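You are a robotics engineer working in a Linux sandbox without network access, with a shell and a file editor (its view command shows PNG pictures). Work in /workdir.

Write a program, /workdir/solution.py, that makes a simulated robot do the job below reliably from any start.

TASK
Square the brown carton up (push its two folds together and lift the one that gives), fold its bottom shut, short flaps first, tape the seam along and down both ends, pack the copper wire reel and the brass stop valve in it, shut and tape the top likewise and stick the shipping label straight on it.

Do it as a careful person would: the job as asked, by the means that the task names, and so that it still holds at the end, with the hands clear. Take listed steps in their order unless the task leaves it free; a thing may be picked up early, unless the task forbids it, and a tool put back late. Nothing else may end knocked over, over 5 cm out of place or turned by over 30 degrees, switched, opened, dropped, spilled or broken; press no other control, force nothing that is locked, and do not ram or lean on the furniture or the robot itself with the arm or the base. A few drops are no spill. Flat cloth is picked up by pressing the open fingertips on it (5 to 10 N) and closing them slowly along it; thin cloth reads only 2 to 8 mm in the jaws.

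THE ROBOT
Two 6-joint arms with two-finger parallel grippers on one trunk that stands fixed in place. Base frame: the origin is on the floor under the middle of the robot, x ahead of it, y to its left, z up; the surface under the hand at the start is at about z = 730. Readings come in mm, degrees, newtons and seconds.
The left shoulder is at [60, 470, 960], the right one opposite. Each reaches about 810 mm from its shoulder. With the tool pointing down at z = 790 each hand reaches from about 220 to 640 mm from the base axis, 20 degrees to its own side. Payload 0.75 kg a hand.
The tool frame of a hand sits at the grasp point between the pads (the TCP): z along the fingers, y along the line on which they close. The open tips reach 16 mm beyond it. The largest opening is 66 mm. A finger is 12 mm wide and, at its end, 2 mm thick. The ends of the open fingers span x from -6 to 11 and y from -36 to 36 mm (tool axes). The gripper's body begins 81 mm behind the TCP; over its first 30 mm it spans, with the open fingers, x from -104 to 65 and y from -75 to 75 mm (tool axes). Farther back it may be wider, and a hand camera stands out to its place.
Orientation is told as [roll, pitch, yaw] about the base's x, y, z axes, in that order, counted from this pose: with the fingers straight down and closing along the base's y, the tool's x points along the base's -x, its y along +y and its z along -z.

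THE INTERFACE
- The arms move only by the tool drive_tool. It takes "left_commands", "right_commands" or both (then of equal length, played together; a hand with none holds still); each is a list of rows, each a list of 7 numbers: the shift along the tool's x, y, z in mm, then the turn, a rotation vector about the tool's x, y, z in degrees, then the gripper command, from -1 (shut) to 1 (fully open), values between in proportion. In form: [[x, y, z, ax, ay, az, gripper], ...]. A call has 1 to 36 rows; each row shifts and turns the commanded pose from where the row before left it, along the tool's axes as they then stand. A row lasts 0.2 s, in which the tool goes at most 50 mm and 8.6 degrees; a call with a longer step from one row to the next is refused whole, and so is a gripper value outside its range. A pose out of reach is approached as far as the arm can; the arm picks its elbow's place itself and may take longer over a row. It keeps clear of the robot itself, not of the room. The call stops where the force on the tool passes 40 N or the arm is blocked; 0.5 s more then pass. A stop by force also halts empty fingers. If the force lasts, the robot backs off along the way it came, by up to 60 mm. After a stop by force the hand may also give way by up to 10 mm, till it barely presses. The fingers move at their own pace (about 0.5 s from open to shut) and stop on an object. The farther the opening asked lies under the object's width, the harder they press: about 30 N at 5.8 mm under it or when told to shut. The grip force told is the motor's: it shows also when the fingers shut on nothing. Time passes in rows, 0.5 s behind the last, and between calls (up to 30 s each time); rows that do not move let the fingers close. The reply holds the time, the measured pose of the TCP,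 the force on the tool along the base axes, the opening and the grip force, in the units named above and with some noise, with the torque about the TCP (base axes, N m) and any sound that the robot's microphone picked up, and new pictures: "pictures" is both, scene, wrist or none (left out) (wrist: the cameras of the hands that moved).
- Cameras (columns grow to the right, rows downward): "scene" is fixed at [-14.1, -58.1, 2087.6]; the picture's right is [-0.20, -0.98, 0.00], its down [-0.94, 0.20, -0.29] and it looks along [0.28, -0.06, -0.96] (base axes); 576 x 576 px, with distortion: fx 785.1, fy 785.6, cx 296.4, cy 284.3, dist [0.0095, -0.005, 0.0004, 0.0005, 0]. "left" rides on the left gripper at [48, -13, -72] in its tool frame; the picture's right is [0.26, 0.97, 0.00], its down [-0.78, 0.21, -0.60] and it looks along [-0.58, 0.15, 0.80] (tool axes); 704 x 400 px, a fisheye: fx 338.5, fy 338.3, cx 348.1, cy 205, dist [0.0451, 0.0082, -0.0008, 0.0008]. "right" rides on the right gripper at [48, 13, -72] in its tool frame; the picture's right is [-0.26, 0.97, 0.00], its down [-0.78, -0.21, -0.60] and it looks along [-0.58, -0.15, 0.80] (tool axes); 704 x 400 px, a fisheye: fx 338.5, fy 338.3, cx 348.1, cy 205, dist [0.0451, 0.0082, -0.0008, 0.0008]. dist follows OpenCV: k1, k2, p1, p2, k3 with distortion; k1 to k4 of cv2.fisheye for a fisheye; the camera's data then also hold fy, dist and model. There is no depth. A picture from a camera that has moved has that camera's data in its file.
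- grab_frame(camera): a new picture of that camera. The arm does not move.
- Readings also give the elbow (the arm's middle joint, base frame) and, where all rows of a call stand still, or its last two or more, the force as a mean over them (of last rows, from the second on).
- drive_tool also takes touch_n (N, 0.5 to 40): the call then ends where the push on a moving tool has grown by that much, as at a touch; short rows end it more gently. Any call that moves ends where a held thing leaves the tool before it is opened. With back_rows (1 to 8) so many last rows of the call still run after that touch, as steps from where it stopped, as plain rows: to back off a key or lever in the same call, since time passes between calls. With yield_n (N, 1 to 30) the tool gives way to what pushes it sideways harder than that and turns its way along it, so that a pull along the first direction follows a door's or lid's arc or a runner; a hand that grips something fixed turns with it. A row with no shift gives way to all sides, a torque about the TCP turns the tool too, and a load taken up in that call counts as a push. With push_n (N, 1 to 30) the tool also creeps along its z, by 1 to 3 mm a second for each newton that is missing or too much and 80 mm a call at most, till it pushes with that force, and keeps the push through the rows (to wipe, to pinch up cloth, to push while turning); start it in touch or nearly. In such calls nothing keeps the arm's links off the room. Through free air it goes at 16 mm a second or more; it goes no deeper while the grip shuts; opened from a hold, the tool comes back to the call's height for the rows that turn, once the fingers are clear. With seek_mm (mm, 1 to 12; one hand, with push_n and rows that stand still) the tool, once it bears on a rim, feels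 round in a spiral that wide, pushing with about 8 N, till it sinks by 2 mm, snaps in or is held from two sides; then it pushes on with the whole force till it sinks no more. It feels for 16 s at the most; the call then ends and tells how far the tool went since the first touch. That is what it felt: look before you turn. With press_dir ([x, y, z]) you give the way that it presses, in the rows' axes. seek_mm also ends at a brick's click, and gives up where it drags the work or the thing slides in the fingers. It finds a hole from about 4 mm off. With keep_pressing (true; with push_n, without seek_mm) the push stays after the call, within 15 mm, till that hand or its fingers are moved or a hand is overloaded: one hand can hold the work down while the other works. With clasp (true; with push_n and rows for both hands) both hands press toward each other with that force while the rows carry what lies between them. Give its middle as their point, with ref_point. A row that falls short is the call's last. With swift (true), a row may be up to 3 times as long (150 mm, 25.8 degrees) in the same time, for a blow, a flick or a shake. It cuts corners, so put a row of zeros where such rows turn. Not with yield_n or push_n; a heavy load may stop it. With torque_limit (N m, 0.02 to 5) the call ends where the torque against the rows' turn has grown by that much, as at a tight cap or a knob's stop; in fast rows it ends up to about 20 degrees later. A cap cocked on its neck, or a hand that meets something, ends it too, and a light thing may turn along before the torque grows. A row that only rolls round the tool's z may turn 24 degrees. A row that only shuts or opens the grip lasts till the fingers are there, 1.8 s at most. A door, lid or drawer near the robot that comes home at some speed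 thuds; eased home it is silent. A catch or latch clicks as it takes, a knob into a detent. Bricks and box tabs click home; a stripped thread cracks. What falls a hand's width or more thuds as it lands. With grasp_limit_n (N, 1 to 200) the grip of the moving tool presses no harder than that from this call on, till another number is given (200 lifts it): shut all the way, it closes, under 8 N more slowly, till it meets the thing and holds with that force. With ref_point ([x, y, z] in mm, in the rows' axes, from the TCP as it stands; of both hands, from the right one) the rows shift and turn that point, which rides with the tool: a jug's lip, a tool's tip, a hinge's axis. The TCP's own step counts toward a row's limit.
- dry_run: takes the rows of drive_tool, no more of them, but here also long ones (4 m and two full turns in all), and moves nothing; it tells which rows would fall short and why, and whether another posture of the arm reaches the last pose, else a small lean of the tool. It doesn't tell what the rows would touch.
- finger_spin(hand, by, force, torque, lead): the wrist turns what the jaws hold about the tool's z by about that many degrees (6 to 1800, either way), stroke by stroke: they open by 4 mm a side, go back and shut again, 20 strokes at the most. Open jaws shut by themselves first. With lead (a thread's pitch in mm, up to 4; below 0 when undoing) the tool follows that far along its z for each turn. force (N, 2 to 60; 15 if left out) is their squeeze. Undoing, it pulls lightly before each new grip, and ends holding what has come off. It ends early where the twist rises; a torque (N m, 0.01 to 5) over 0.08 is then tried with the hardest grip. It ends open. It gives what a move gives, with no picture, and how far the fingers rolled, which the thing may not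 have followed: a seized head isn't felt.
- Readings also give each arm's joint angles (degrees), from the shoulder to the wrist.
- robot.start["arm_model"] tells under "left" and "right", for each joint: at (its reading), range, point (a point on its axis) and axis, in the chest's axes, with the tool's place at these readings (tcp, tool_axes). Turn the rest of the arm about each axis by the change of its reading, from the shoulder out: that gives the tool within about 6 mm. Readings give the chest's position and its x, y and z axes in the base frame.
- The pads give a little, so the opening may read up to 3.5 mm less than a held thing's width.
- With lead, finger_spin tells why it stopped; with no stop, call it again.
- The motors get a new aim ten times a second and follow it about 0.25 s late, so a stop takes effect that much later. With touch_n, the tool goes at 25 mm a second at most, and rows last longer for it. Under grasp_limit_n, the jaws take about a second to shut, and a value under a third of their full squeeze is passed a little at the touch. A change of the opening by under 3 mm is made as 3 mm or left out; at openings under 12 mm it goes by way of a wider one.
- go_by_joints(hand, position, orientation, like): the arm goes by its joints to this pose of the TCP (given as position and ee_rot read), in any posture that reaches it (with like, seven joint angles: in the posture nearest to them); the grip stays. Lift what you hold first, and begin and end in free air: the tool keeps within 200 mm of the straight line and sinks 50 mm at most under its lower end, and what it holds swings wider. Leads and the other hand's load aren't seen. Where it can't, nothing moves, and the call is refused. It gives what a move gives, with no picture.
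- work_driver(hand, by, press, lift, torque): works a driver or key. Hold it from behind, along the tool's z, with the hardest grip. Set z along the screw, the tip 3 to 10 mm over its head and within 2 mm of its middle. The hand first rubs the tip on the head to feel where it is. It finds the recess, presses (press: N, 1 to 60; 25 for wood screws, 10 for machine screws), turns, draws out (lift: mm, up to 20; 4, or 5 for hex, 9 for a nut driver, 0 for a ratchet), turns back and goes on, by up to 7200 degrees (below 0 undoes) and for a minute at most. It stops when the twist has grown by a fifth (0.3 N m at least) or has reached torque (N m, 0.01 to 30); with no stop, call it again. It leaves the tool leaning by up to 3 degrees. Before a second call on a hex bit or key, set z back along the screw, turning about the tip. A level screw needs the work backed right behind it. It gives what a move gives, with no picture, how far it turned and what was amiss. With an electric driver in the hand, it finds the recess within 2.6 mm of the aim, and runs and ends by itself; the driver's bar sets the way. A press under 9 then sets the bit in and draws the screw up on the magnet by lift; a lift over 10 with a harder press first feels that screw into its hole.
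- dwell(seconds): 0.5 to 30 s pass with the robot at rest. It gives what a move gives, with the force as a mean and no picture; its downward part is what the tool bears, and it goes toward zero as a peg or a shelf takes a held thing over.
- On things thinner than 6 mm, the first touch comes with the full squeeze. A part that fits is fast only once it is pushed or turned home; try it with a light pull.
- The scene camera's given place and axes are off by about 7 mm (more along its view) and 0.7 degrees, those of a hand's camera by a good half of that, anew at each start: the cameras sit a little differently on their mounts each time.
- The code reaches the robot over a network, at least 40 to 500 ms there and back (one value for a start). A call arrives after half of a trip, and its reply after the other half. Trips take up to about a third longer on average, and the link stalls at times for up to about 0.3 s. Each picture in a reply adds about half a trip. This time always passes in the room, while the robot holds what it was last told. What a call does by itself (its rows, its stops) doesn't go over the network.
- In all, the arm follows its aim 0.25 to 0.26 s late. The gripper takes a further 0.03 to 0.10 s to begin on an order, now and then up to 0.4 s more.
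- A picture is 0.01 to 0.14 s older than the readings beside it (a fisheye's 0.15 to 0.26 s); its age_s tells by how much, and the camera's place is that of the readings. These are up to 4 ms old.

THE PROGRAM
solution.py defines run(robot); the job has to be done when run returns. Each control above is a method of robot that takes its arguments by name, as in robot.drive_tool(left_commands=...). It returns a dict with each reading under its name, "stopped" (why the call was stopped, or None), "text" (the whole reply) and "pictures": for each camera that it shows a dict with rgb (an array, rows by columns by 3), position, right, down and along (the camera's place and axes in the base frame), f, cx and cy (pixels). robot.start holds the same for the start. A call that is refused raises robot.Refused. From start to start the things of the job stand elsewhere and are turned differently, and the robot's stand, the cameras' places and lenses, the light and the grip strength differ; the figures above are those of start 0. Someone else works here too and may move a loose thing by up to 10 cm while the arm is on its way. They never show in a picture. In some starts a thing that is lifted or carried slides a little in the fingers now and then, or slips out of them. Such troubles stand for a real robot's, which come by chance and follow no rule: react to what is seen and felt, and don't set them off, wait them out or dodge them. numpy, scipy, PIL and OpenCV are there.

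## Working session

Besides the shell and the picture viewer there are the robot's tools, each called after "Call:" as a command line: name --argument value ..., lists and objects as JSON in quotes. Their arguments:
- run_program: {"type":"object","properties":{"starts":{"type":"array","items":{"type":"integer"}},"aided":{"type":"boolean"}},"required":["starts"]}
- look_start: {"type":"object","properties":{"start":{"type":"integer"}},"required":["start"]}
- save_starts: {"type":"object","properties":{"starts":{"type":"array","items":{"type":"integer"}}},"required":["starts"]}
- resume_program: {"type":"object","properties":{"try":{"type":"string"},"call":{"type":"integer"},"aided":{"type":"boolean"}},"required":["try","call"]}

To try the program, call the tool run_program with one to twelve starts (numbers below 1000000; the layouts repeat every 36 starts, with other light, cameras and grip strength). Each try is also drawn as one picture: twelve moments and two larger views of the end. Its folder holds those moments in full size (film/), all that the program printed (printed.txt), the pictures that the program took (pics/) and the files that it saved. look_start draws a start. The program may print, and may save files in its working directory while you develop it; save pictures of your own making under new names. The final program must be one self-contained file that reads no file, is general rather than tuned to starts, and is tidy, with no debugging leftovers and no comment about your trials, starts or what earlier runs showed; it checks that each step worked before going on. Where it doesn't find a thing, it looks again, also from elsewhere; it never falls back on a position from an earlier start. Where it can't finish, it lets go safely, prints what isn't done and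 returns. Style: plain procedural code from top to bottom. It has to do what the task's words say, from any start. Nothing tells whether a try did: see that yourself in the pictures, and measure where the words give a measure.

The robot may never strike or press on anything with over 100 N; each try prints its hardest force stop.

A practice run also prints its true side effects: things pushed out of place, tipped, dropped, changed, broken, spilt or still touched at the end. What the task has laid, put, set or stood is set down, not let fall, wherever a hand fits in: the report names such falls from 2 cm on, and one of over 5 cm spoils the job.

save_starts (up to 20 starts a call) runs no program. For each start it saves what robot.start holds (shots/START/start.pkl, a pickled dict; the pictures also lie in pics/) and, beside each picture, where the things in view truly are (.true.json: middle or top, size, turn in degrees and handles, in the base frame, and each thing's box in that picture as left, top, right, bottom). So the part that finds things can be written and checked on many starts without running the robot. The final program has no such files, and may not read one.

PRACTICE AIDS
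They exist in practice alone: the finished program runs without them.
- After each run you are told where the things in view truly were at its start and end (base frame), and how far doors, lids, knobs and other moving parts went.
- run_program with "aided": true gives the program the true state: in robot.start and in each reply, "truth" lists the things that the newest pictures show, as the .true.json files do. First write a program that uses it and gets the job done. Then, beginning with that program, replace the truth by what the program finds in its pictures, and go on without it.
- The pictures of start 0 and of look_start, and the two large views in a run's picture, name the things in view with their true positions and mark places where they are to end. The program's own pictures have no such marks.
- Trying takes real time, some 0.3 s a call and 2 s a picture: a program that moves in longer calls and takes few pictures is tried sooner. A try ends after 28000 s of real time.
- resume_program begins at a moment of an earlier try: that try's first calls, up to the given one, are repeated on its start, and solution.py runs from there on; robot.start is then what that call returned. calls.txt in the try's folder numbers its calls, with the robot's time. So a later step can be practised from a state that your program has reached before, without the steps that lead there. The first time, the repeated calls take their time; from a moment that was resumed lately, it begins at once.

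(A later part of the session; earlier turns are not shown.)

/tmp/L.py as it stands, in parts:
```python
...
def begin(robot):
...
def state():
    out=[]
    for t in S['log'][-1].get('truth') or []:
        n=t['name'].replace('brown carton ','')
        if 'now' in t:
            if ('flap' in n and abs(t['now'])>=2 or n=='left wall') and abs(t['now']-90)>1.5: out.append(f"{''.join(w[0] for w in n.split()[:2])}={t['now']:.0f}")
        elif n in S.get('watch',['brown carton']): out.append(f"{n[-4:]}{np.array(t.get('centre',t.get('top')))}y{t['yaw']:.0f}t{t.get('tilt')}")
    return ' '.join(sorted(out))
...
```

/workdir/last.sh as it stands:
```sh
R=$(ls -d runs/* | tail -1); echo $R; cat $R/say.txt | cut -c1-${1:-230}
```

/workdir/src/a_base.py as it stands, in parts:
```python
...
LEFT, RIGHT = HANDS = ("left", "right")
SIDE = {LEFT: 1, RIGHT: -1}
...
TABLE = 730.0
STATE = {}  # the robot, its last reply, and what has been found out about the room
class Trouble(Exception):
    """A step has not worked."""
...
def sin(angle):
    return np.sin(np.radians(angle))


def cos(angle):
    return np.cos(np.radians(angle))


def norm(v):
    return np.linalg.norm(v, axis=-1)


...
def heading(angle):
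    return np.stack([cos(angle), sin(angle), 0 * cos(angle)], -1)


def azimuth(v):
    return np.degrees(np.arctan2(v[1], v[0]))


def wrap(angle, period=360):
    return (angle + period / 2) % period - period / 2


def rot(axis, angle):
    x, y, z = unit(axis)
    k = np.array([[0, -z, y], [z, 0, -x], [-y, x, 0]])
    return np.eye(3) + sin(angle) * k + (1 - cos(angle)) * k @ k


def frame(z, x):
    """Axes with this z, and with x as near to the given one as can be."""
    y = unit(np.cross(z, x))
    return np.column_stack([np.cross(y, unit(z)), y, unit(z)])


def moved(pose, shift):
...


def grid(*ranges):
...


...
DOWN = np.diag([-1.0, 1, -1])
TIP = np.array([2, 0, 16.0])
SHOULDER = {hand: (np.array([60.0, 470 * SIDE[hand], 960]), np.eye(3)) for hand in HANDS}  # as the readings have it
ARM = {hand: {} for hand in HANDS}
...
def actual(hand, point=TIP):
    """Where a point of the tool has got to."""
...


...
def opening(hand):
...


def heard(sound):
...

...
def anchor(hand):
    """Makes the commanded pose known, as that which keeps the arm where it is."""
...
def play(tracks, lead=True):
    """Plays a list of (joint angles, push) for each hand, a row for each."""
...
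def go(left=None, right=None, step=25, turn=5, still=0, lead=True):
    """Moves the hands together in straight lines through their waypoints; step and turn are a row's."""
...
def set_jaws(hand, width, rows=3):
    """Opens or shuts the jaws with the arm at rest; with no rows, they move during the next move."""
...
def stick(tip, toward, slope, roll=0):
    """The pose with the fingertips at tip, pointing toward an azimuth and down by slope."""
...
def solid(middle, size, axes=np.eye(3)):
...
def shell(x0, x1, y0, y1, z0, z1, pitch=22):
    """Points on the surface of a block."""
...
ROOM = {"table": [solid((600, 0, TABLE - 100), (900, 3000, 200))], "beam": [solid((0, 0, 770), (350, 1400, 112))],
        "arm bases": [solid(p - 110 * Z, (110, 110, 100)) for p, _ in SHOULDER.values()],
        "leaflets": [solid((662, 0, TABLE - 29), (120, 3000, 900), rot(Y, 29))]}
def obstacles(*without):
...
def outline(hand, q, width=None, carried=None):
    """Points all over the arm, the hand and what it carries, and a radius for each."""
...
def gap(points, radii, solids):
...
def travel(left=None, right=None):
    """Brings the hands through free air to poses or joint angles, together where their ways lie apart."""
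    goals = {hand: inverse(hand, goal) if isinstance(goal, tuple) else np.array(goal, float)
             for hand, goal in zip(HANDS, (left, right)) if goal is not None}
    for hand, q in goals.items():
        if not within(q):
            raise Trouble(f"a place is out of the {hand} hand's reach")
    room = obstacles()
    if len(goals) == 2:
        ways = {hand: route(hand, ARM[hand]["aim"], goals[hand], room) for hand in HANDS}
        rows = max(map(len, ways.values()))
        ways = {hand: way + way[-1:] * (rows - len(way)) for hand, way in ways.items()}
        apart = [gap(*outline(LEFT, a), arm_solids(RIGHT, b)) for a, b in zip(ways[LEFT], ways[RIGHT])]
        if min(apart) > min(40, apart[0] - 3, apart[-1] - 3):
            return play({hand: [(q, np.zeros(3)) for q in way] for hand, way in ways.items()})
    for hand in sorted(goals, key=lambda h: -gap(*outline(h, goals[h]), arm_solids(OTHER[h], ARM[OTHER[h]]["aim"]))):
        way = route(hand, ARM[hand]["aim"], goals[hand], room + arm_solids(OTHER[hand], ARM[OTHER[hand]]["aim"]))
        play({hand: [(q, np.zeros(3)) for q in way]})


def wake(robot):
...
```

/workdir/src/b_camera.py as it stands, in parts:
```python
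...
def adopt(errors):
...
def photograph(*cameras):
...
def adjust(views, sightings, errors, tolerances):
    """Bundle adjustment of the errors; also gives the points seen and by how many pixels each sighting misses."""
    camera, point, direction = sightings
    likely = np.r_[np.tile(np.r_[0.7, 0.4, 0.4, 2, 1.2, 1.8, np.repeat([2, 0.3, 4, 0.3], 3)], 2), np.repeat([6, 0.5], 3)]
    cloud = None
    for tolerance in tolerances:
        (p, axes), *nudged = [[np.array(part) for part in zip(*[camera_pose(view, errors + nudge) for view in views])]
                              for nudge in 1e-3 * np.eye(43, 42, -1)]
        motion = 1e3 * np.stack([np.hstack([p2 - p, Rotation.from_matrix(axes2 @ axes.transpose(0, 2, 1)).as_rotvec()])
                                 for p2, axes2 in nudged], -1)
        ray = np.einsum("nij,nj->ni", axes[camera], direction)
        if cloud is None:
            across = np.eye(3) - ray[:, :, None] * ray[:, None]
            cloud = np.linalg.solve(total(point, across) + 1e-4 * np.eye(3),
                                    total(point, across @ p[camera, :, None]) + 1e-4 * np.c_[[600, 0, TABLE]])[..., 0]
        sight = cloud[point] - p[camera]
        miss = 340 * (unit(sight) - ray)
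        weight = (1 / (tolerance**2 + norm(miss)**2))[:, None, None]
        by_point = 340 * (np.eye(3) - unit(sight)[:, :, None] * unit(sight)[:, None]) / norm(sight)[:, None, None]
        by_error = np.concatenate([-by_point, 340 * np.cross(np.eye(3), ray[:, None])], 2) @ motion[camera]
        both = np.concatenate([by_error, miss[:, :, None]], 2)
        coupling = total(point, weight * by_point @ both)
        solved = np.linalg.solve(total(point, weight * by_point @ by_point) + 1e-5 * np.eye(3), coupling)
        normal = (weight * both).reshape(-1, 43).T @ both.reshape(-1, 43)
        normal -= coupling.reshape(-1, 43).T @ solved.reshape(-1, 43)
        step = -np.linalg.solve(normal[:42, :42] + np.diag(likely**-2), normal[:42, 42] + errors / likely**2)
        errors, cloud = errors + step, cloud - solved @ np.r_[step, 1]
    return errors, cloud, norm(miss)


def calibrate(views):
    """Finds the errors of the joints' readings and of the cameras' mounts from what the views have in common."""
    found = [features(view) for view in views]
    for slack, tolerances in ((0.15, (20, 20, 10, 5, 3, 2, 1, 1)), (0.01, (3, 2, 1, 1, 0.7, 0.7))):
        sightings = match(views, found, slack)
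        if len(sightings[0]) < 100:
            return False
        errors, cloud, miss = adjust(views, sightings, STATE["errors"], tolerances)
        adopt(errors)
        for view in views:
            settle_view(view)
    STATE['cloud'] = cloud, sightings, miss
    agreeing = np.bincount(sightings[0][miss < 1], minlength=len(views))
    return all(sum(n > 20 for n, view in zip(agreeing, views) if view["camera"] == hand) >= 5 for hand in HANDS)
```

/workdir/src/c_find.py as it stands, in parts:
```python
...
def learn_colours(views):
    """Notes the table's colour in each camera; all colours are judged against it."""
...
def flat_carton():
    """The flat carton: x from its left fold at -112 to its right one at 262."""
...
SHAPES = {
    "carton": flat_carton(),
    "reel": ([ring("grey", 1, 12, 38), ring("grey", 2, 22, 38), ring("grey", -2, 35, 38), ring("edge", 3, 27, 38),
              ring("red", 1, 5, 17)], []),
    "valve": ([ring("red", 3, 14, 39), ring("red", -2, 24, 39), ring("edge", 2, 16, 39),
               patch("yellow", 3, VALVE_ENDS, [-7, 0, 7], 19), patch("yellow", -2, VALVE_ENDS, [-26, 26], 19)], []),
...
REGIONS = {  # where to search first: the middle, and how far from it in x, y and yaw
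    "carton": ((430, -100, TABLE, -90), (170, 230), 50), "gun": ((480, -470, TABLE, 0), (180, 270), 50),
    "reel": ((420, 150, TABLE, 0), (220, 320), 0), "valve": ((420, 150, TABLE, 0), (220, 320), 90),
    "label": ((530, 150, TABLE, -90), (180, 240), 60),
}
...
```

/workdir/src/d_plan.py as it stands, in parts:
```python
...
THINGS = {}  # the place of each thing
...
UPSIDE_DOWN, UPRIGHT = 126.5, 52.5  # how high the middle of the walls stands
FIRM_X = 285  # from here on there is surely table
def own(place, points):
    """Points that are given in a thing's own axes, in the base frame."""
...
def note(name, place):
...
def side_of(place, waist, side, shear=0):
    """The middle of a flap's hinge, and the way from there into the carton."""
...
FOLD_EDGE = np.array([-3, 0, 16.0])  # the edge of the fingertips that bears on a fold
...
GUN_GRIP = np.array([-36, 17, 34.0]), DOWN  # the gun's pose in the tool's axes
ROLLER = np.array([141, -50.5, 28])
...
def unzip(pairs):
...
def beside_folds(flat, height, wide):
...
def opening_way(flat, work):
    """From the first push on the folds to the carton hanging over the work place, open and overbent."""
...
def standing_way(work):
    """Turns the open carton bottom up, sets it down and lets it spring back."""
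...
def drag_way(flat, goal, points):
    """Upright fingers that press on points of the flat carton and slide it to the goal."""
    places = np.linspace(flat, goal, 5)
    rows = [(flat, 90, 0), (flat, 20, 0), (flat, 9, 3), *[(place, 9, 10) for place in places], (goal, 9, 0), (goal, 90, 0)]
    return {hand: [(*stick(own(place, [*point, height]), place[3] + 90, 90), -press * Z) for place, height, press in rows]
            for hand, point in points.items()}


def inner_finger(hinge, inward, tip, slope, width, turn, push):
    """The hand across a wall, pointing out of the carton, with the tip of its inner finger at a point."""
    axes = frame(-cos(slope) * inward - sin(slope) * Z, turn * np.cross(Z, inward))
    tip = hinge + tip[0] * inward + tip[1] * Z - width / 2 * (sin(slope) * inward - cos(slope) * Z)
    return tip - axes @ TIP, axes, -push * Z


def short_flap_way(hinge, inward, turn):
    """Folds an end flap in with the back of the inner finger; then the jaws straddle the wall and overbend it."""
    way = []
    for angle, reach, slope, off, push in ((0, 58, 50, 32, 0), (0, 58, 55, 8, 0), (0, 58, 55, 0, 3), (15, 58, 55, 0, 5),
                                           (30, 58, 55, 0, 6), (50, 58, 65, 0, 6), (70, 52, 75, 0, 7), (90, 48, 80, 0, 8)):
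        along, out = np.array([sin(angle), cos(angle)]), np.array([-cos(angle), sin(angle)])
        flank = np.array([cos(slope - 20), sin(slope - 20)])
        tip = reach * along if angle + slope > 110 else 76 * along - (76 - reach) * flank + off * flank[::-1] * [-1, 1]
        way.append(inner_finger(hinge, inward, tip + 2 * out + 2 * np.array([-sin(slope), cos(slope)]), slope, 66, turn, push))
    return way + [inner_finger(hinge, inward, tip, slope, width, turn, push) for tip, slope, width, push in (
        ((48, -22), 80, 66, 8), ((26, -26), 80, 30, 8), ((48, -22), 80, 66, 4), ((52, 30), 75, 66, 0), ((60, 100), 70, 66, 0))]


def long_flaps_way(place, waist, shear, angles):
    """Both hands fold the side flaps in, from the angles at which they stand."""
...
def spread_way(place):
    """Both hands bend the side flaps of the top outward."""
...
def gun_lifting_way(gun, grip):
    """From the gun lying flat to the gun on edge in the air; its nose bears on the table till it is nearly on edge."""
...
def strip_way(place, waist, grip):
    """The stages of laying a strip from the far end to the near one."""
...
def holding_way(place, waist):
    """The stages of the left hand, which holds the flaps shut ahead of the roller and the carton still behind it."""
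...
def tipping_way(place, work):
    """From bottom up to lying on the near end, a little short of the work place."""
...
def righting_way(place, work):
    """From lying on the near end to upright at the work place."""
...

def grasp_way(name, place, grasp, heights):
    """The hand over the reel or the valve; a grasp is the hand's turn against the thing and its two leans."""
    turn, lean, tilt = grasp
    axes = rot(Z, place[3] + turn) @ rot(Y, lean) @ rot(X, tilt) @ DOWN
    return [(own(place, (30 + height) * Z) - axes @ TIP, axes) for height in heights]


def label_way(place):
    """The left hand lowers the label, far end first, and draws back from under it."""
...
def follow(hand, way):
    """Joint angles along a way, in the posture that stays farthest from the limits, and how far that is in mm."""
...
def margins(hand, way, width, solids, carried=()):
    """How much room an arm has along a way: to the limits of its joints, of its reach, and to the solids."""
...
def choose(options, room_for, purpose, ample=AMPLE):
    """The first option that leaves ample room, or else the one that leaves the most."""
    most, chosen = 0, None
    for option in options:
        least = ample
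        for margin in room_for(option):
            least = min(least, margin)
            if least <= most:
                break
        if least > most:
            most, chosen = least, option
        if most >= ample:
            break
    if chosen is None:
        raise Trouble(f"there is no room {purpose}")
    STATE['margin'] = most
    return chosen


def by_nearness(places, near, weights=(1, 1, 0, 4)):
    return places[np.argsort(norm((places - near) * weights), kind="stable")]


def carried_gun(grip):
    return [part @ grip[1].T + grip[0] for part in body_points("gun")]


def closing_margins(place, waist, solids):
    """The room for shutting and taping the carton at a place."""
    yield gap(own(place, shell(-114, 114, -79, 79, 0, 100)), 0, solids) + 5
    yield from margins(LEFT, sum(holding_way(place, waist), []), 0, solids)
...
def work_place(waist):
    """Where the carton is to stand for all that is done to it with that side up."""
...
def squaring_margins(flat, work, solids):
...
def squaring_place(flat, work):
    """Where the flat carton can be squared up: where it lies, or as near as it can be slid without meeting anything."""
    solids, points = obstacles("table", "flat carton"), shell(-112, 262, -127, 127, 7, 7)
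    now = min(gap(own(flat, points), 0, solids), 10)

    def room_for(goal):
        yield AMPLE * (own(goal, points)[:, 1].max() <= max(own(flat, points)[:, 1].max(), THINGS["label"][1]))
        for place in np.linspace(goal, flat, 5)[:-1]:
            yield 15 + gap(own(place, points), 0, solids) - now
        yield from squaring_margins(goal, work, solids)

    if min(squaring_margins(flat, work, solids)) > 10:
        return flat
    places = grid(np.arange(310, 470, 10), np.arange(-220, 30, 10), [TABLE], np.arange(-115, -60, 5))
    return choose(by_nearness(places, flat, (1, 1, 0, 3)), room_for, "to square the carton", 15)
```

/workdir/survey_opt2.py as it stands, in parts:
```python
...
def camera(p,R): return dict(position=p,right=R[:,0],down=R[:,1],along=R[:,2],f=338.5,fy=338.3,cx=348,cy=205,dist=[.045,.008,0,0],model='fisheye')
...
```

```bash
cd /workdir; export OMP_NUM_THREADS=1 OPENBLAS_NUM_THREADS=1; python3 - <<'E'
p='src/d_plan.py';s=open(p).read()
s=s.replace('''((48, -22), 80, 66, 8), ((26, -26), 80, 30, 8), ((48, -22), 80, 66, 4), ((52, 30), 75, 66, 0), ((60, 100), 70, 66, 0))]''','''((45.5, -28), 80, 66, 8), ((52, 30), 75, 66, 0), ((60, 100), 70, 66, 0))]''')
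s=s.replace('''    return way + [inner_finger(hinge, inward, tip, slope, width, turn, push) for tip, slope, width, push in (
        ((45.5, -28), 80, 66, 8), ((52, 30), 75, 66, 0), ((60, 100), 70, 66, 0))]''','''    return way + [inner_finger(hinge, inward, tip, slope, turn, push)
                  for tip, slope, push in (((45.5, -28), 80, 8), ((52, 30), 75, 0), ((60, 100), 70, 0))]''')
s=s.replace("slope, 66, turn, push))","slope, turn, push))").replace("def inner_finger(hinge, inward, tip, slope, width, turn, push):","def inner_finger(hinge, inward, tip, slope, turn, push):").replace("- width / 2 * (sin(slope) * inward","- 33 * (sin(slope) * inward")
s=s.replace('''    return {hand: [(*stick(own(place, [*point, height]), place[3] + 90, 90), -press * Z) for place, height, press in rows]
            for hand, point in points.items()}''','''    turns = {hand: rot(np.cross(Z, SHOULDER[hand][0] - flat[:3]), 7) @ DOWN for hand in points}
    return {hand: [(own(place, [*point, height]) - turns[hand] @ TIP, turns[hand], -press * Z) for place, height, press in rows]
            for hand, point in points.items()}''')
s=s.replace('''def grasp_way(name, place, grasp, heights):
    """The hand over the reel or the valve; a grasp is the hand's turn against the thing and its two leans."""
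    turn, lean, tilt = grasp
    axes = rot(Z, place[3] + turn) @ rot(Y, lean) @ rot(X, tilt) @ DOWN
    return [(own(place, (30 + height) * Z) - axes @ TIP, axes) for height in heights]
''','''def grasp_way(foot, turn, lean, heights=(85, 20, 0)):
    """The hand comes down on the top rim of the reel or the valve, which stands at foot."""
    axes = rot(Z, turn) @ rot(Y, lean) @ DOWN
    return [(foot[:3] + (30.5 + height) * Z - axes @ TIP, axes) for height in heights]


def peeling_way(label):
    """The left hand comes to the overhanging end of the label, and draws the label off the feeder."""
    return [stick(own(label, [0, y - 57, z + 75]), label[3] + 90, 22, 90)
            for y, z in ((-25, 60), (-15, 8), (-5, 2), (15, -4), (0, 0), (-25, 5), (-60, 12), (-100, 25), (-100, 120))]
''')
s=s.replace('''    STATE['margin'] = most
    return chosen''','''    STATE['margin'] = most
    return chosen


def entry(hand, way):
    """The joint angles from which a hand can follow a way."""
    run, slack = follow(hand, way)
    if slack <= 0:
        raise Trouble(f"a place is out of the {hand} hand's reach")
    return run[0]


def approach(left=None, right=None):
    """Brings the hands to where their ways begin."""
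    travel(*[way and entry(hand, way) for hand, way in zip(HANDS, (left, right))])''')
s=s.replace('''    if min(squaring_margins(flat, work, solids)) > 10:
        return flat
''','')
s=s.replace('''"""Where the flat carton can be squared up: where it lies, or as near as it can be slid without meeting anything."""''','''"""The nearest place to square the flat carton up, to which it can be slid without meeting anything."""''')
open(p,'w').write(s)
p='src/a_base.py';s=open(p).read()
s=s.replace("return play({hand: [(q, np.zeros(3)) for q in way] for hand, way in ways.items()})","return play({hand: [(q, np.zeros(3)) for q in way + way[-1:]] for hand, way in ways.items()})")
s=s.replace("play({hand: [(q, np.zeros(3)) for q in way]})","play({hand: [(q, np.zeros(3)) for q in way + way[-1:]]})")
open(p,'w').write(s)
p='src/c_find.py';s=open(p).read()
s=s.replace('"carton": flat_carton()','"flat carton": flat_carton()').replace('"carton": ((430','"flat carton": ((430')
open(p,'w').write(s)
p='src/b_camera.py';s=open(p).read()
s=s.replace("    STATE['cloud'] = cloud, sightings, miss\n","").replace("errors, cloud, miss = adjust(","errors, miss = adjust(").replace("return errors, cloud, norm(miss)","return errors, norm(miss)").replace("also gives the points seen and by how many","also gives by how many")
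open(p,'w').write(s)
E
cat > src/e_look.py <<'E'


# ---------------------------------------------------------------- looking

SURVEY = [[29, -12, 131, 108, 23, 11], [24, 30, 73, 25, 72, -91], [49, 9, 107, -51, 64, -85], [25, -17, 131, -52, 46, -83],
          [-11, -8, 107, 32, 74, -26], [-43, 1, 130, 68, 97, -23], [-1, 18, 76, 39, 93, 32], [22, 34, 54, 3, 83, 34],
          [36, 36, 52, 27, 88, 44]]
ASIDE = [0, -10, 95, 0, 85, 0]
LEAST_SCORE = {"flat carton": 0.38, "reel": 0.45, "valve": 0.42, "gun": 0.55, "label": 0.55}
CARTON = {}  # the standing carton: its place, waist, shear, the angles of its upper flaps, and whether it lies on its end


def look_around(swing=0):
    """Pictures of the whole table from all sides; swing turns the first joint, for other views than before."""
    views = []
    for k, q in enumerate(np.add(SURVEY, swing * np.eye(6)[0])):
        if min(gap(*outline(hand, q), obstacles()) for hand in HANDS) > 20:
            travel(q, q)
            views += photograph(*HANDS, *["scene"] * (k in (4, 5)))
    return views


def viewpoint(hand, target, eyes):
    """Joint angles at which a hand's camera looks at the target between the open jaws, from the first eye that it can."""
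    lens, sight = np.array([48, -13 * SIDE[hand], -72]), frame([-0.44, 0.11 * SIDE[hand], 0.91], X)
    turns = [(target + eye, frame(-eye, -Z) @ rot(Z, roll) @ sight.T) for eye in eyes for roll in (0, 30, -30, 60, -60, 180)]
    pose = choose([(eye - axes @ lens, axes) for eye, axes in turns],
                  lambda pose: margins(hand, [pose], 66, obstacles()), "to look from")
    return entry(hand, [pose])


def look_at(target, hands=HANDS, swing=0, height=230):
    """Pictures of a place by the hands, each from the side of its shoulder, and by the scene camera."""
    goals = {}
    for hand in hands:
        home = heading(azimuth(SHOULDER[hand][0] - target) - SIDE[hand] * swing)
        goals[hand] = viewpoint(hand, target, [reach * home + height * Z for reach in (170, 220, 280, 340, 420, 500)])
        set_jaws(hand, 66, 0)
    travel(**goals)
    return photograph(*hands, "scene")


def spot(name, views):
    """Searches the views for a thing, first where it was, and notes where it is."""
    searches = [(THINGS[name], (16, 16), 10), (THINGS[name], (110, 110), REGIONS[name][2])] if name in THINGS else []
    for near, span, swing in searches + [REGIONS[name]]:
        place, score = search(views, SHAPES[name], np.array(near, float), span, swing, 9 if name in ("reel", "valve") else 11)
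        if score > LEAST_SCORE[name]:
            note(name, place)
            return True
    return False


def find(name, views):
    """Where a thing is, by these views or else by more."""
    if not spot(name, views) and not any(spot(name, look_around(swing)) for swing in (-8, 8)):
        raise Trouble(f"the {name} is nowhere to be seen")
    return THINGS[name]


def plates(waist, shear, flaps, lying=False):
    """The wall, the upper flap and the lower flap of each side, in the carton's own axes."""
    sides = []
    for side, angle in enumerate(flaps):
        hinge, inward = side_of(np.zeros(4), waist, side, shear)
        length, height = (146, 93) if side < 2 else (216, 101)
        sides.append([solid(hinge - height / 2 * Z, (4, length + 8, height), frame(Z, inward))])
        for start, up, bend in ((hinge, Z, angle), (hinge - height * Z, -Z, 0 if waist == UPSIDE_DOWN else 90)):
            along = cos(bend) * up + sin(bend) * inward
            sides[-1].append(solid(start + 38 * along, (4, length, 76), frame(along, cos(bend) * inward - sin(bend) * up)))
    turn = rot(Y, -90 * lying)
    return [[(turn @ (middle - waist * Z) + (114 if lying else waist) * Z, turn @ axes, half) for middle, axes, half in side]
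            for side in sides]


def note_carton(**found):
    CARTON.update(found)
    place = CARTON["place"]
    blocks = sum(plates(CARTON["waist"], CARTON["shear"], CARTON["flaps"], CARTON["lying"]), [])
    ROOM["carton"] = [(own(place, middle), rot(Z, place[3]) @ axes, half) for middle, axes, half in blocks]


def look_at_carton():
    views = look_at(own(CARTON["place"], (CARTON["waist"] + 50) * Z))
    measure_carton(views)
    return views
E
cat > src/f_job.py <<'E'


# ---------------------------------------------------------------- the job

def survey():
    ROOM["unknown"] = [solid((600, 0, TABLE + 60), (900, 3000, 120))]
    views = look_around()
    if not calibrate(views):
        views += look_around(8)
        if not calibrate(views):
            raise Trouble("the pictures do not tell where the hands truly are")
    for hand in HANDS:
        anchor(hand)
    learn_colours(views)
    for name in SHAPES:
        find(name, views)
    gun = THINGS["gun"]
    ROOM["unknown"] = [solid(own(gun, [0, -400, 30]), (900, 600, 60), rot(Z, gun[3]))]


def slide(flat, goal):
    """Slides the flat carton to the goal; where the left hand cannot reach it, the right one brings it half way."""
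    def room_for(option):
        for hand, way in drag_way(flat, *option).items():
            yield from margins(hand, way, 0, obstacles("table", "flat carton"))

    options = [(goal, {LEFT: (x, y), RIGHT: (x + 270, y)}) for y in (0, -35, -90) for x in (-50, -90)]
    halfway = flat + np.r_[own(goal, 75 * X) - own(flat, 75 * X), 0] / 2
    ways = drag_way(flat, *choose(options + [(halfway, {RIGHT: (75, 0)})], room_for, "to slide the carton", 6))
    for hand in ways:
        set_jaws(hand, 0, 0)
    if LEFT not in ways:
        travel(left=ASIDE)
    approach(**ways)
    go(**{hand: way[1:-1] for hand, way in ways.items()}, step=8)
    go(**{hand: way[-1] for hand, way in ways.items()})
    note("flat carton", goal)


def feel_table(flat):
    """Rests the fingers on the table beside the folds, and corrects each arm's height by that."""
    go(*beside_folds(flat, 12, 16), step=15)
    go(*[(*pose[:2], -4 * Z) for pose in beside_folds(flat, -6, 16)], step=4, still=2)
    errors = STATE["errors"].copy()
    misses = [TABLE - actual(hand, [8, 0, 16])[2] for hand in HANDS]
    if np.abs(misses).max() > 9:
        raise Trouble("the fingers did not come down on the table")
    errors[[8, 26, 38]] += [*misses, np.mean(misses)]
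    adopt(errors)


def span():
    return norm(actual(LEFT, FOLD_EDGE) - actual(RIGHT, FOLD_EDGE))


def square_up():
    goal = None
    for _ in range(5):
        flat = find("flat carton", look_at(own(THINGS["flat carton"], 75 * X)))
        work = STATE["work"] = STATE.get("work") if goal is not None else work_place(UPSIDE_DOWN)
        if min(squaring_margins(flat, work, obstacles("table", "flat carton"))) > 10:
            break
        goal = squaring_place(flat, work) if goal is None else goal
        if norm((goal - flat) * [1, 1, 0, 3]) < 6:
            break
        slide(flat, goal)
    else:
        raise Trouble("the carton would not slide to where there is room")
    way = opening_way(flat, work)
    for hand in HANDS:
        set_jaws(hand, 40, 0)
    approach(*unzip([beside_folds(flat, 70, 16)] + way))
    feel_table(flat)
    go(*beside_folds(flat, 5, 14), step=4)
    go(*beside_folds(flat, 0, 10), step=2, still=1)
    go(*unzip(way[:4]), step=4, still=2, lead=False)
    if span() > 362:
        raise Trouble("the carton did not open")
    del ROOM["flat carton"]
    go(*unzip(way[4:]), step=10, turn=4, still=2)
    turning, lowering, leaving = standing_way(work)
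    go(*unzip(turning), step=12)
    call("dwell", seconds=8)
    if abs(span() - 163) > 15:
        raise Trouble("the carton has slipped from between the hands")
    go(*unzip(lowering), step=8, still=1)
    go(*unzip(leaving), step=8)
    note_carton(place=work, waist=UPSIDE_DOWN, shear=10, flaps=np.zeros(4), lying=False)
    look_at_carton()


def fold_end_flaps():
    for side in (1, 0):
        for tries_left in (3, 2, 1, 0):
            if CARTON["flaps"][side] > 82:
                break
            if not tries_left:
                raise Trouble("a short flap does not stay down")
            hinge, inward = side_of(CARTON["place"], CARTON["waist"], side, CARTON["shear"])
            way = choose([short_flap_way(hinge, inward, turn) for turn in (1 - 2 * (side == 0), 1 - 2 * side)],
                         lambda way: margins(RIGHT, way, 66, obstacles("table", "carton")), "to fold a short flap", 10)
            travel(ASIDE, entry(RIGHT, way))
            go(right=way[1:-2], step=6, turn=4, still=1)
            set_jaws(RIGHT, 30)
            call("dwell", seconds=3.5)
            set_jaws(RIGHT, 66)
            go(right=way[-2:], step=12)
            CARTON["flaps"][side] = 87
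            look_at_carton()


def fold_side_flaps():
    ways = unzip(long_flaps_way(CARTON["place"], CARTON["waist"], CARTON["shear"], CARTON["flaps"][2:]))
    for hand in HANDS:
        set_jaws(hand, 0, 0)
    approach(*ways)
    go(*[way[1:-3] for way in ways], step=6, still=5)
    go(*[way[-3:] for way in ways], step=10)
    CARTON["flaps"][2:] = 50
    look_at_carton()
    if CARTON["flaps"][2:].min() < 35:
        raise Trouble("a long flap does not stay folded")


def fold_flaps():
    fold_end_flaps()
    fold_side_flaps()


def hover_over(name, hand, way_for):
    """Brings a hand to the start of its way to a thing, till its camera finds the thing where the way leads."""
    for _ in range(4):
        before = THINGS[name]
        approach(**{hand: way_for(before)})
        if norm(find(name, photograph(hand))[:2] - before[:2]) < 6:
            way = way_for(THINGS[name])
            approach(**{hand: way})
            return way
    raise Trouble(f"the {name} does not stay in one place")


def take_gun():
    def way_for(gun):
        way = gun_lifting_way(gun, GUN_GRIP)
        return [moved(way[0], 90 * Z), moved(way[0], 25 * Z)] + way

    set_jaws(RIGHT, 66, 0)
    way = hover_over("gun", RIGHT, way_for)
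    set_jaws(RIGHT, 43, 0)
    go(right=way[1:3], step=8, still=1)
    set_jaws(RIGHT, 0, 4)
    if not 12 < opening(RIGHT) < 28:
        raise Trouble("the gun's handle is not in the jaws")
    del ROOM["gun"]
    ARM[RIGHT].update(load=(2, 8 * Z), carried=carried_gun(GUN_GRIP))
    go(right=way[3:6], step=12, turn=4)
    ARM[RIGHT].update(load=(4.3, GUN_GRIP[0] + GUN_GRIP[1] @ [20, -8, 26]))
    go(right=way[6:], step=15, turn=4)
    STATE["grip"] = GUN_GRIP


def put_gun_back():
    way = gun_lifting_way(THINGS["gun"], STATE["grip"])[::-1]
    approach(right=way)
    go(right=[way[1], moved(way[2], 3 * Z)], step=12, turn=4)
    ARM[RIGHT].update(load=(2, 8 * Z))
    go(right=way[3:], step=12, turn=4)
    ARM[RIGHT].update(load=(0, TIP), carried=[], point=TIP)
    set_jaws(RIGHT, 43, 4)
    go(right=moved(way[-1], 90 * Z))
    note("gun", THINGS["gun"])


def lay_strip():
    grip = STATE["grip"]
    strip, holding = strip_way(CARTON["place"], CARTON["waist"], grip), holding_way(CARTON["place"], CARTON["waist"])
    ARM[RIGHT]["point"] = grip[0] + grip[1] @ ROLLER
    set_jaws(LEFT, 0, 0)
    approach(sum(holding, []), sum(strip, []))
    go(left=holding[0][1:], step=8)
    go(right=strip[0][1:], step=10)
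    STATE["sounds"] = ""
    go(right=strip[1], step=4, turn=3)
    go(left=holding[1], step=15)
    go(right=strip[2], step=6, turn=3)
    go(left=holding[2], step=12)
    go(right=strip[3], step=3.5, turn=3)
    for waypoint in strip[4]:
        if not heard("snap"):
            go(right=waypoint, step=4, turn=3)
    go(right=strip[5], step=8)
    go(left=holding[3], step=20)
    CARTON["flaps"][:] = 90
    note_carton()


def tape_seam():
    travel(left=ASIDE)
    take_gun()
    lay_strip()
    put_gun_back()
    look_at_carton()


def quarter_turn(way):
    coming, lifting, turning, leaving = way
    set_jaws(LEFT, 0, 0)
    set_jaws(RIGHT, 50, 0)
    approach(*unzip(sum(way, [])))
    go(*unzip(coming[1:]), step=10)
    go(*unzip(lifting), step=4)
    go(*unzip(turning), step=15, turn=6)
    go(*unzip(leaving), step=5)


def turn_over():
    work = work_place(UPRIGHT)
    if not CARTON["lying"]:
        quarter_turn(tipping_way(CARTON["place"], work))
        note_carton(place=np.r_[own(work, -12 * X), work[3]], lying=True)
        look_at_carton()
    quarter_turn(righting_way(CARTON["place"], work))
    note_carton(place=work, waist=UPRIGHT, shear=0, flaps=np.zeros(4), lying=False)
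    look_at_carton()


def spread_flaps():
    ways = unzip(spread_way(CARTON["place"]))
    for hand in HANDS:
        set_jaws(hand, 0, 0)
    approach(*ways)
    go(*[way[1:-3] for way in ways], step=6, still=10)
    go(*[way[-3:] for way in ways], step=10)
    CARTON["flaps"][2:] = -30
    look_at_carton()
    if CARTON["flaps"][2:].max() > -15:
        raise Trouble("a long flap does not stay open")


def best_grasp(hand, foot, leans, solids):
    """The turn and the lean with which a hand best comes down on a thing at foot."""
    options = [(turn, lean) for lean in leans for turn in (0, 180, 45, -45, 90, -90, 135, -135)]
    return choose(options, lambda option: margins(hand, grasp_way(foot, *option), 66, solids), "for the hand", 12)


def in_reach(hand, foot, leans, solids):
    try:
        return bool(best_grasp(hand, foot, leans, solids))
    except Trouble:
        return False


def pick(name, hand, leans):
    """Lifts the reel or the valve by its top rim; gives the hand's lean."""
    grasp = []

    def way_for(place):
        grasp[:] = best_grasp(hand, place, leans, obstacles("table", name))
        return grasp_way(place, *grasp)

    set_jaws(hand, 66, 0)
    way = hover_over(name, hand, way_for)
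    go(**{hand: way[1:]}, step=8, still=1)
    set_jaws(hand, 0, 4)
    if abs(opening(hand) - {"reel": 53, "valve": 31}[name]) > 6:
        raise Trouble(f"the {name} is not in the jaws")
    del ROOM[name]
    ARM[hand].update(carried=[shell(-36, 36, -36, 36, 10, 48)], load=(2, 30 * Z))
    go(**{hand: way[1::-1]}, step=12)
    return grasp[1]


def set_down(hand, way):
    approach(**{hand: way})
    go(**{hand: way[1:-1]}, step=15)
    go(**{hand: way[-1]}, step=4, still=2)
    ARM[hand].update(carried=[], load=(0, TIP))
    set_jaws(hand, min(opening(hand) + 16, 66), 4)
    go(**{hand: way[-2::-1]}, step=15)


def hand_over(name):
    """The left hand brings a thing to where the right one can take it."""
    solids, leans = obstacles("table", name), (8, 0, 20, -12)
    travel(right=ASIDE)
    lean = pick(name, LEFT, leans)
    feet = by_nearness(grid(np.arange(FIRM_X + 30, 430, 15), np.arange(-20, 125, 15), [TABLE], [0]), [320, 60, TABLE, 0])
    foot = next((foot for room in (55, 42) for foot in feet if gap(foot[:3] + 20 * Z, room, solids) > 0
                 and in_reach(RIGHT, foot, [8], solids) and in_reach(LEFT, foot, [lean], solids)), None)
    if foot is None:
        foot = THINGS[name]
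    set_down(LEFT, grasp_way(foot, *best_grasp(LEFT, foot, [lean], solids)))
    note(name, foot)


def pack():
    travel(ASIDE, ASIDE)
    for name in sorted(("reel", "valve"), key=lambda name: norm(THINGS[name][:3] - SHOULDER[RIGHT][0])):
        if not in_reach(RIGHT, THINGS[name], [8], obstacles("table", name)):
            hand_over(name)
            travel(left=ASIDE)
        pick(name, RIGHT, [8])
        place, x = CARTON["place"], {"reel": 40, "valve": -40}[name]
        set_down(RIGHT, grasp_way(own(place, [x, 0, 8]), place[3] + 180 * (x > 0), 8, (205, 20, 0)))
    look_at_carton()


def stick_label():
    set_jaws(LEFT, 66, 0)
    travel(right=ASIDE)
    way = hover_over("label", LEFT, peeling_way)
    set_jaws(LEFT, 26, 0)
    go(left=way[1:4], step=6, still=1)
    set_jaws(LEFT, 0, 4)
    go(left=way[4:], step=6)
    ARM[LEFT]["carried"] = [shell(-36, 40, -40, 0, 16, 114)]
    way = label_way(CARTON["place"])
    approach(left=way)
    go(left=way[1:7], step=4)


STEPS = [("find the things", survey), ("square the carton up", square_up), ("fold the bottom shut", fold_flaps),
         ("tape the bottom", tape_seam), ("turn the carton over", turn_over), ("open the top wide", spread_flaps),
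         ("pack the reel and the valve", pack), ("fold the top shut", fold_flaps), ("tape the top", tape_seam),
         ("stick the label on", stick_label)]
E
cat > src/dev.py <<'E'


# ================================================================ DEV
import pickle, glob, os, time, traceback, base64, zlib
np.set_printoptions(precision=0, suppress=True, linewidth=200)
DEV = {'log': [], 'truth': {}, 'moves': 0, 'marks': [], 'cases': [], 'stop': None, 'resume': None}
def say(*a): print(*a, file=open('say.txt', 'a'))
_call = call
def _note(r, control):
    for t in r.get('truth') or []: DEV['truth'][t['name'].replace('brown carton ', '')] = dict(t, t=r.get('time_s', STATE.get('reply', r).get('time_s')))
    DEV['log'].append(dict({k: v for k, v in r.items() if k not in ('pictures', 'arm_model')}, control=control, arm={h: dict(ARM[h]) for h in HANDS}, errors=STATE.get('errors'),
                           carton=pickle.loads(pickle.dumps(CARTON)), pics={k: {a: b for a, b in v.items() if a != 'rgb'} for k, v in (r.get('pictures') or {}).items()}))
def call(control, **arguments):
    r = _call(control, **arguments)
    DEV['moves'] += 1
    _note(r, control)
    if r.get('stopped') or r.get('heard') or 'out of reach' in r.get('text', ''): say(f"   #{DEV['moves']} t{r['time_s']}", (r.get('stopped') or '')[:120], r.get('heard') or '', 'REACH ' + r['text'][:200] if 'out of reach' in r['text'] else '')
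    return r
def T(n): return DEV['truth'][n]
def dump():
    pickle.dump({k: DEV[k] for k in ('log', 'marks', 'cases', 'truth')}, open('log.pkl', 'wb'))
def checkpoint(tag):
    s = {k: v for k, v in STATE.items() if k not in ('robot', 'reply')}
    pickle.dump(dict(STATE=s, ARM=ARM, ROOM=ROOM, THINGS=THINGS, CARTON=CARTON, truth=DEV['truth'], moves=DEV['moves'], tag=tag), open(f'cp_{tag}.pkl', 'wb'))
    say(f"== {tag} call {DEV['moves']} t{STATE['reply']['time_s']}")
def restore(robot, blob):
    d = pickle.loads(zlib.decompress(base64.b64decode(blob)))
    STATE.update(d['STATE'], robot=robot, reply=robot.start)
    for k, v in (('ARM', ARM), ('ROOM', ROOM), ('THINGS', THINGS), ('CARTON', CARTON)): v.clear(); v.update(d[k])
    DEV.update(truth=d['truth'], moves=d['moves'])
    return d['tag']
NAMES = {'flat carton': 'brown carton', 'gun': 'red tape gun', 'reel': 'copper wire reel', 'valve': 'brass stop valve', 'label': 'shipping label'}
def true_carton(tr=None, state=None):
    tr = tr or DEV['truth']; state = state or CARTON
    f, b = np.array(tr['brown carton']['centre']), np.array(tr['back wall']['centre']); O = (f + b) / 2
    end = 'bottom' if state['waist'] == UPSIDE_DOWN else 'top'
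    if state['lying']: return dict(place=np.r_[O[:2], TABLE, wrap(azimuth(f - b) - 90, 180)], shear=0, flaps=np.full(4, 90.), z=O[2])
    yaw = wrap(tr['brown carton']['yaw'], 180); flaps = np.zeros(4)
    for n in ('left', 'right', 'front', 'back'):
        t = tr.get(f'{n} {end} flap')
        if t is None: continue
        d = (t['pivot'] - O) @ rot(Z, yaw); flaps[int(d[0] < 0) if n in ('left', 'right') else 2 + int(d[1] < 0)] = t['now']
    return dict(place=np.r_[O[:2], TABLE, yaw], shear=wrap(azimuth(f - b) - yaw - 90, 180), flaps=flaps, z=O[2])
def brief(c): return f"{c['place'][[0, 1]].round(1).tolist()} yaw {c['place'][3]:.1f} sh {c['shear']:.0f} fl {np.array(c['flaps'])}" + (f" z{c['z'] - TABLE:.0f}" if 'z' in c else '')
_measure = globals().get('measure_carton')
def measure_carton(views):
    before = brief(CARTON)
    if _measure and not DEV.get('cheat'):
        try: _measure(views)
        finally:
            if DEV['truth']: say('   seen', brief(CARTON), f"sc {STATE.get('score', 0):.2f}", '\n   true', brief(true_carton()))
            else: say('   seen', brief(CARTON), f"sc {STATE.get('score', 0):.2f}")
    else:
        c = true_carton(); say('   expected', before, '\n   true    ', brief(c)); c.pop('z'); note_carton(**c)
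_spot = spot
def spot(name, views):
    ok = _spot(name, views); t = DEV['truth'].get(NAMES[name])
    say(f"   spot {name} {ok and THINGS[name][[0, 1, 3]]}", f"err {np.r_[THINGS[name][:2] - t['centre'][:2], wrap(THINGS[name][3] - t['yaw'], 180)].round(1).tolist()}" if ok and t else '', f"sc {STATE.get('score', 0):.2f}")
    return ok
_search = search
def search(*a, **k):
    r = _search(*a, **k); STATE['score'] = r[1]; return r
def traced(name, after=lambda r, *a: ''):
    f = globals()[name]
    def g(*a, **k):
        r = f(*a, **k); say(f"   {name} #{DEV['moves']}", after(r, *a)); return r
    globals()[name] = g
traced('work_place', lambda r, *a: f"{r[[0, 1, 3]]} m{STATE['margin']:.0f}")
traced('squaring_place', lambda r, *a: f"{r[[0, 1, 3]]} m{STATE['margin']:.0f}")
traced('span', lambda r: f"{r:.1f}")
traced('feel_table', lambda r, *a: STATE['errors'][[8, 26]].round(1).tolist())
for _n in ('slide', 'take_gun', 'lay_strip', 'put_gun_back', 'pick', 'set_down', 'quarter_turn'): traced(_n, lambda r, *a: f"w {opening(LEFT)} {opening(RIGHT)}")
def run(robot):
    _note(robot.start, 'start')
    first = restore(robot, DEV['resume']) if DEV['resume'] else (wake(robot), 0)[1]
    try:
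        for k, (words, step) in enumerate(STEPS):
            if k < first: continue
            checkpoint(k)
            if k == DEV['stop']: break
            step()
        else: checkpoint(len(STEPS))
    except Exception as e: say('ERR', ''.join(traceback.format_exception(e)[-4:])[-900:])
    finally: dump()
E
cat > mk.py <<'E'
"""mk.py [RUN TAG] [key=value ...] [extra.py ...] -> solution.py (dev build)"""
import sys,glob,base64,zlib,pickle
a=sys.argv[1:];s=''.join(open(f).read() for f in sorted(glob.glob('/workdir/src/[a-z]_*.py')))+open('/workdir/src/dev.py').read()
if a and a[0][:3].isdigit():
    run=glob.glob(f'/workdir/runs/{a[0]}*')[0];b=open(f'{run}/cp_{a[1]}.pkl','rb').read();a=a[2:]
    s+=f"DEV['resume'] = {base64.b64encode(zlib.compress(b))!r}\n";print('resume',run[9:],'call',pickle.loads(b)['moves'])
for x in a: s+=f"DEV[{x.split('=')[0]!r}] = {x.split('=')[1]}\n" if '=' in x else open(x).read()
compile(s,'solution.py','exec');open('/workdir/solution.py','w').write(s)
E
python3 mk.py stop=3; head -20 runs/053_start1/calls.txt
```

```text
1 0.9 s go_by_joints
2 1.7 s go_by_joints
3 6.5 s drive_tool
4 7.3 s drive_tool
5 7.5 s grab_frame
6 7.7 s grab_frame
7 14.4 s drive_tool
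8 15.3 s drive_tool
9 15.4 s grab_frame
10 15.7 s grab_frame
11 18.9 s drive_tool
12 19.7 s drive_tool
13 19.9 s grab_frame
14 20.1 s grab_frame
15 21.9 s drive_tool
16 22.8 s drive_tool
17 22.9 s grab_frame
18 23.1 s grab_frame
19 28.4 s drive_tool
20 29.3 s drive_tool
```

```bash
cd /workdir; python3 mk.py
```

```text
(no output)
```

Call:
run_program --starts '[1]' --aided true

```text
start 1: the program ran to its end; ended at 146 s after 54 calls; force stops 0; side effects: none; picture: runs/055_start1/film.png
truly, at the start (base frame, mm): brown carton middle [470.0, 20.0, 732.0], turned -90.0 degrees; copper wire reel middle [317.0, 237.0, 749.0], turned 128.0 degrees; brown carton inside top [425.0, 20.0, 808.0], turned -90.0 degrees; brass stop valve middle [433.0, 316.0, 750.0], turned -51.0 degrees; shipping label middle [565.0, 255.0, 805.0], turned -90.0 degrees; brown carton front bottom flap middle [381.0, 20.0, 732.0], turned to 0.0 degrees (shut 90.0, open 0.0); brown carton left bottom flap middle [385.0, 55.0, 738.0], turned to 0.0 degrees (shut 90.0, open 0.0); brown carton back bottom flap middle [381.0, -130.0, 741.0], turned to 0.0 degrees (shut 90.0, open 0.0); brown carton left wall middle [470.0, 55.0, 738.0], turned to 2.0 degrees (shut 90.0, open 0.0); brown carton back wall middle [470.0, -130.0, 741.0], turned to 178.0 degrees (shut 90.0, open 0.0); terminal block middle [407.0, 433.0, 748.0], turned -90.0 degrees; terminal cover middle [531.0, 436.0, 751.0], turned -90.0 degrees; brown carton left top flap middle [555.0, 55.0, 738.0], turned to 0.0 degrees (shut 90.0, open 0.0); brown carton front top flap middle [559.0, 20.0, 732.0], turned to 0.0 degrees (shut 90.0, open 0.0); shaft cap middle [469.0, 475.0, 746.0], turned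 -90.0 degrees; label feeder middle [591.0, 255.0, 767.0], turned -90.0 degrees
truly, at the end (base frame, mm): brown carton middle [438.0, 38.0, 732.0], turned -95.0 degrees; copper wire reel middle [317.0, 237.0, 749.0], turned 128.0 degrees; brown carton inside top [394.0, 42.0, 808.0], turned -95.0 degrees; brass stop valve middle [433.0, 316.0, 750.0], turned -51.0 degrees; shipping label middle [565.0, 255.0, 805.0], turned -90.0 degrees; brown carton back bottom flap middle [337.0, -104.0, 741.0], turned to 0.0 degrees (shut 90.0, open 0.0); brown carton right wall middle [423.0, -147.0, 734.0], turned to 2.0 degrees (shut 90.0, open 0.0); brown carton back wall middle [426.0, -111.0, 741.0], turned to 178.0 degrees (shut 90.0, open 0.0); brown carton front bottom flap middle [350.0, 45.0, 732.0], turned to 0.1 degrees (shut 90.0, open 0.0); brown carton left bottom flap middle [356.0, 80.0, 738.0], turned to 0.0 degrees (shut 90.0, open 0.0); brown carton left wall middle [441.0, 73.0, 738.0], turned to 2.0 degrees (shut 90.0, open 0.0); brown carton back top flap middle [514.0, -119.0, 741.0], turned to 0.0 degrees (shut 90.0, open 0.0); brown carton front top flap middle [527.0, 30.0, 732.0], turned to 0.1 degrees (shut 90.0, open 0.0); brown carton left top flap middle [526.0, 66.0, 738.0], turned to 0.0 degrees (shut 90.0, open 0.0); red tape gun middle [494.0, -358.0, 759.0], turned 5.0 degrees; label feeder middle [591.0, 255.0, 767.0], turned -90.0 degrees
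truly, parts that move: brown carton front bottom flap turns from 90 (shut) to 0 (open) degrees: 0 at the start, 0 to 0.1 on the way, 0.1 at the end; brown carton left bottom flap turns from 90 (shut) to 0 (open) degrees: 0 at the start, 0 to 0 on the way, 0 at the end; brown carton back bottom flap turns from 90 (shut) to 0 (open) degrees: 0 at the start, 0 to 0 on the way, 0 at the end; brown carton left wall turns from 90 (shut) to 0 (open) degrees: 2 at the start, 2 to 2 on the way, 2 at the end; brown carton back wall turns from 90 (shut) to 0 (open) degrees: 178 at the start, 178 to 178 on the way, 178 at the end; brown carton left top flap turns from 90 (shut) to 0 (open) degrees: 0 at the start, 0 to 0 on the way, 0 at the end; brown carton front top flap turns from 90 (shut) to 0 (open) degrees: 0 at the start, 0 to 0.1 on the way, 0.1 at the end; brown carton back top flap turns from 90 (shut) to 0 (open) degrees: 0 at the start, 0 to 0 on the way, 0 at the end
```

```bash
cd /workdir; ./last.sh 320
```

```text
runs/055_start1
== 0 call 2 t1.7
   spot flat carton [471.  20. -90.] err [1.2, -0.4, -0.2] sc 0.68
   spot reel [318. 237.   0.] err [0.6, -0.4, 52.0] sc 0.72
   spot valve [434. 315. -46.] err [0.5, -0.6, 5.1] sc 0.79
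   spot gun [ 495. -358.    5.] err [1.1, 0.1, -0.1] sc 0.78
   spot label [566. 254. -90.] err [0.8, -0.8, -0.3] sc 0.79
== 1 call 33 t58.3
   spot flat carton [471.  20. -90.] err [0.9, -0.4, -0.1] sc 0.60
   work_place #37 [ 400. -110.    0.] m25
   squaring_place #37 [430.  10. -95.] m15
   slide #40 w 0.0 0.0
   spot flat carton [435.  13. -95.] err [1.2, -0.2, 0.2] sc 0.57
   feel_table #47 [-2.5, -1.3]
   span #50 299.0
   span #54 116.0
ERR Traceback (most recent call last):
  File "solution.py", line 1600, in run
    step()
    ~~~~^^
  File "solution.py", line 1279, in square_up
    raise Trouble("the carton has slipped from between the hands")
<run_path>.Trouble: the carton has slipped from between the hands
```

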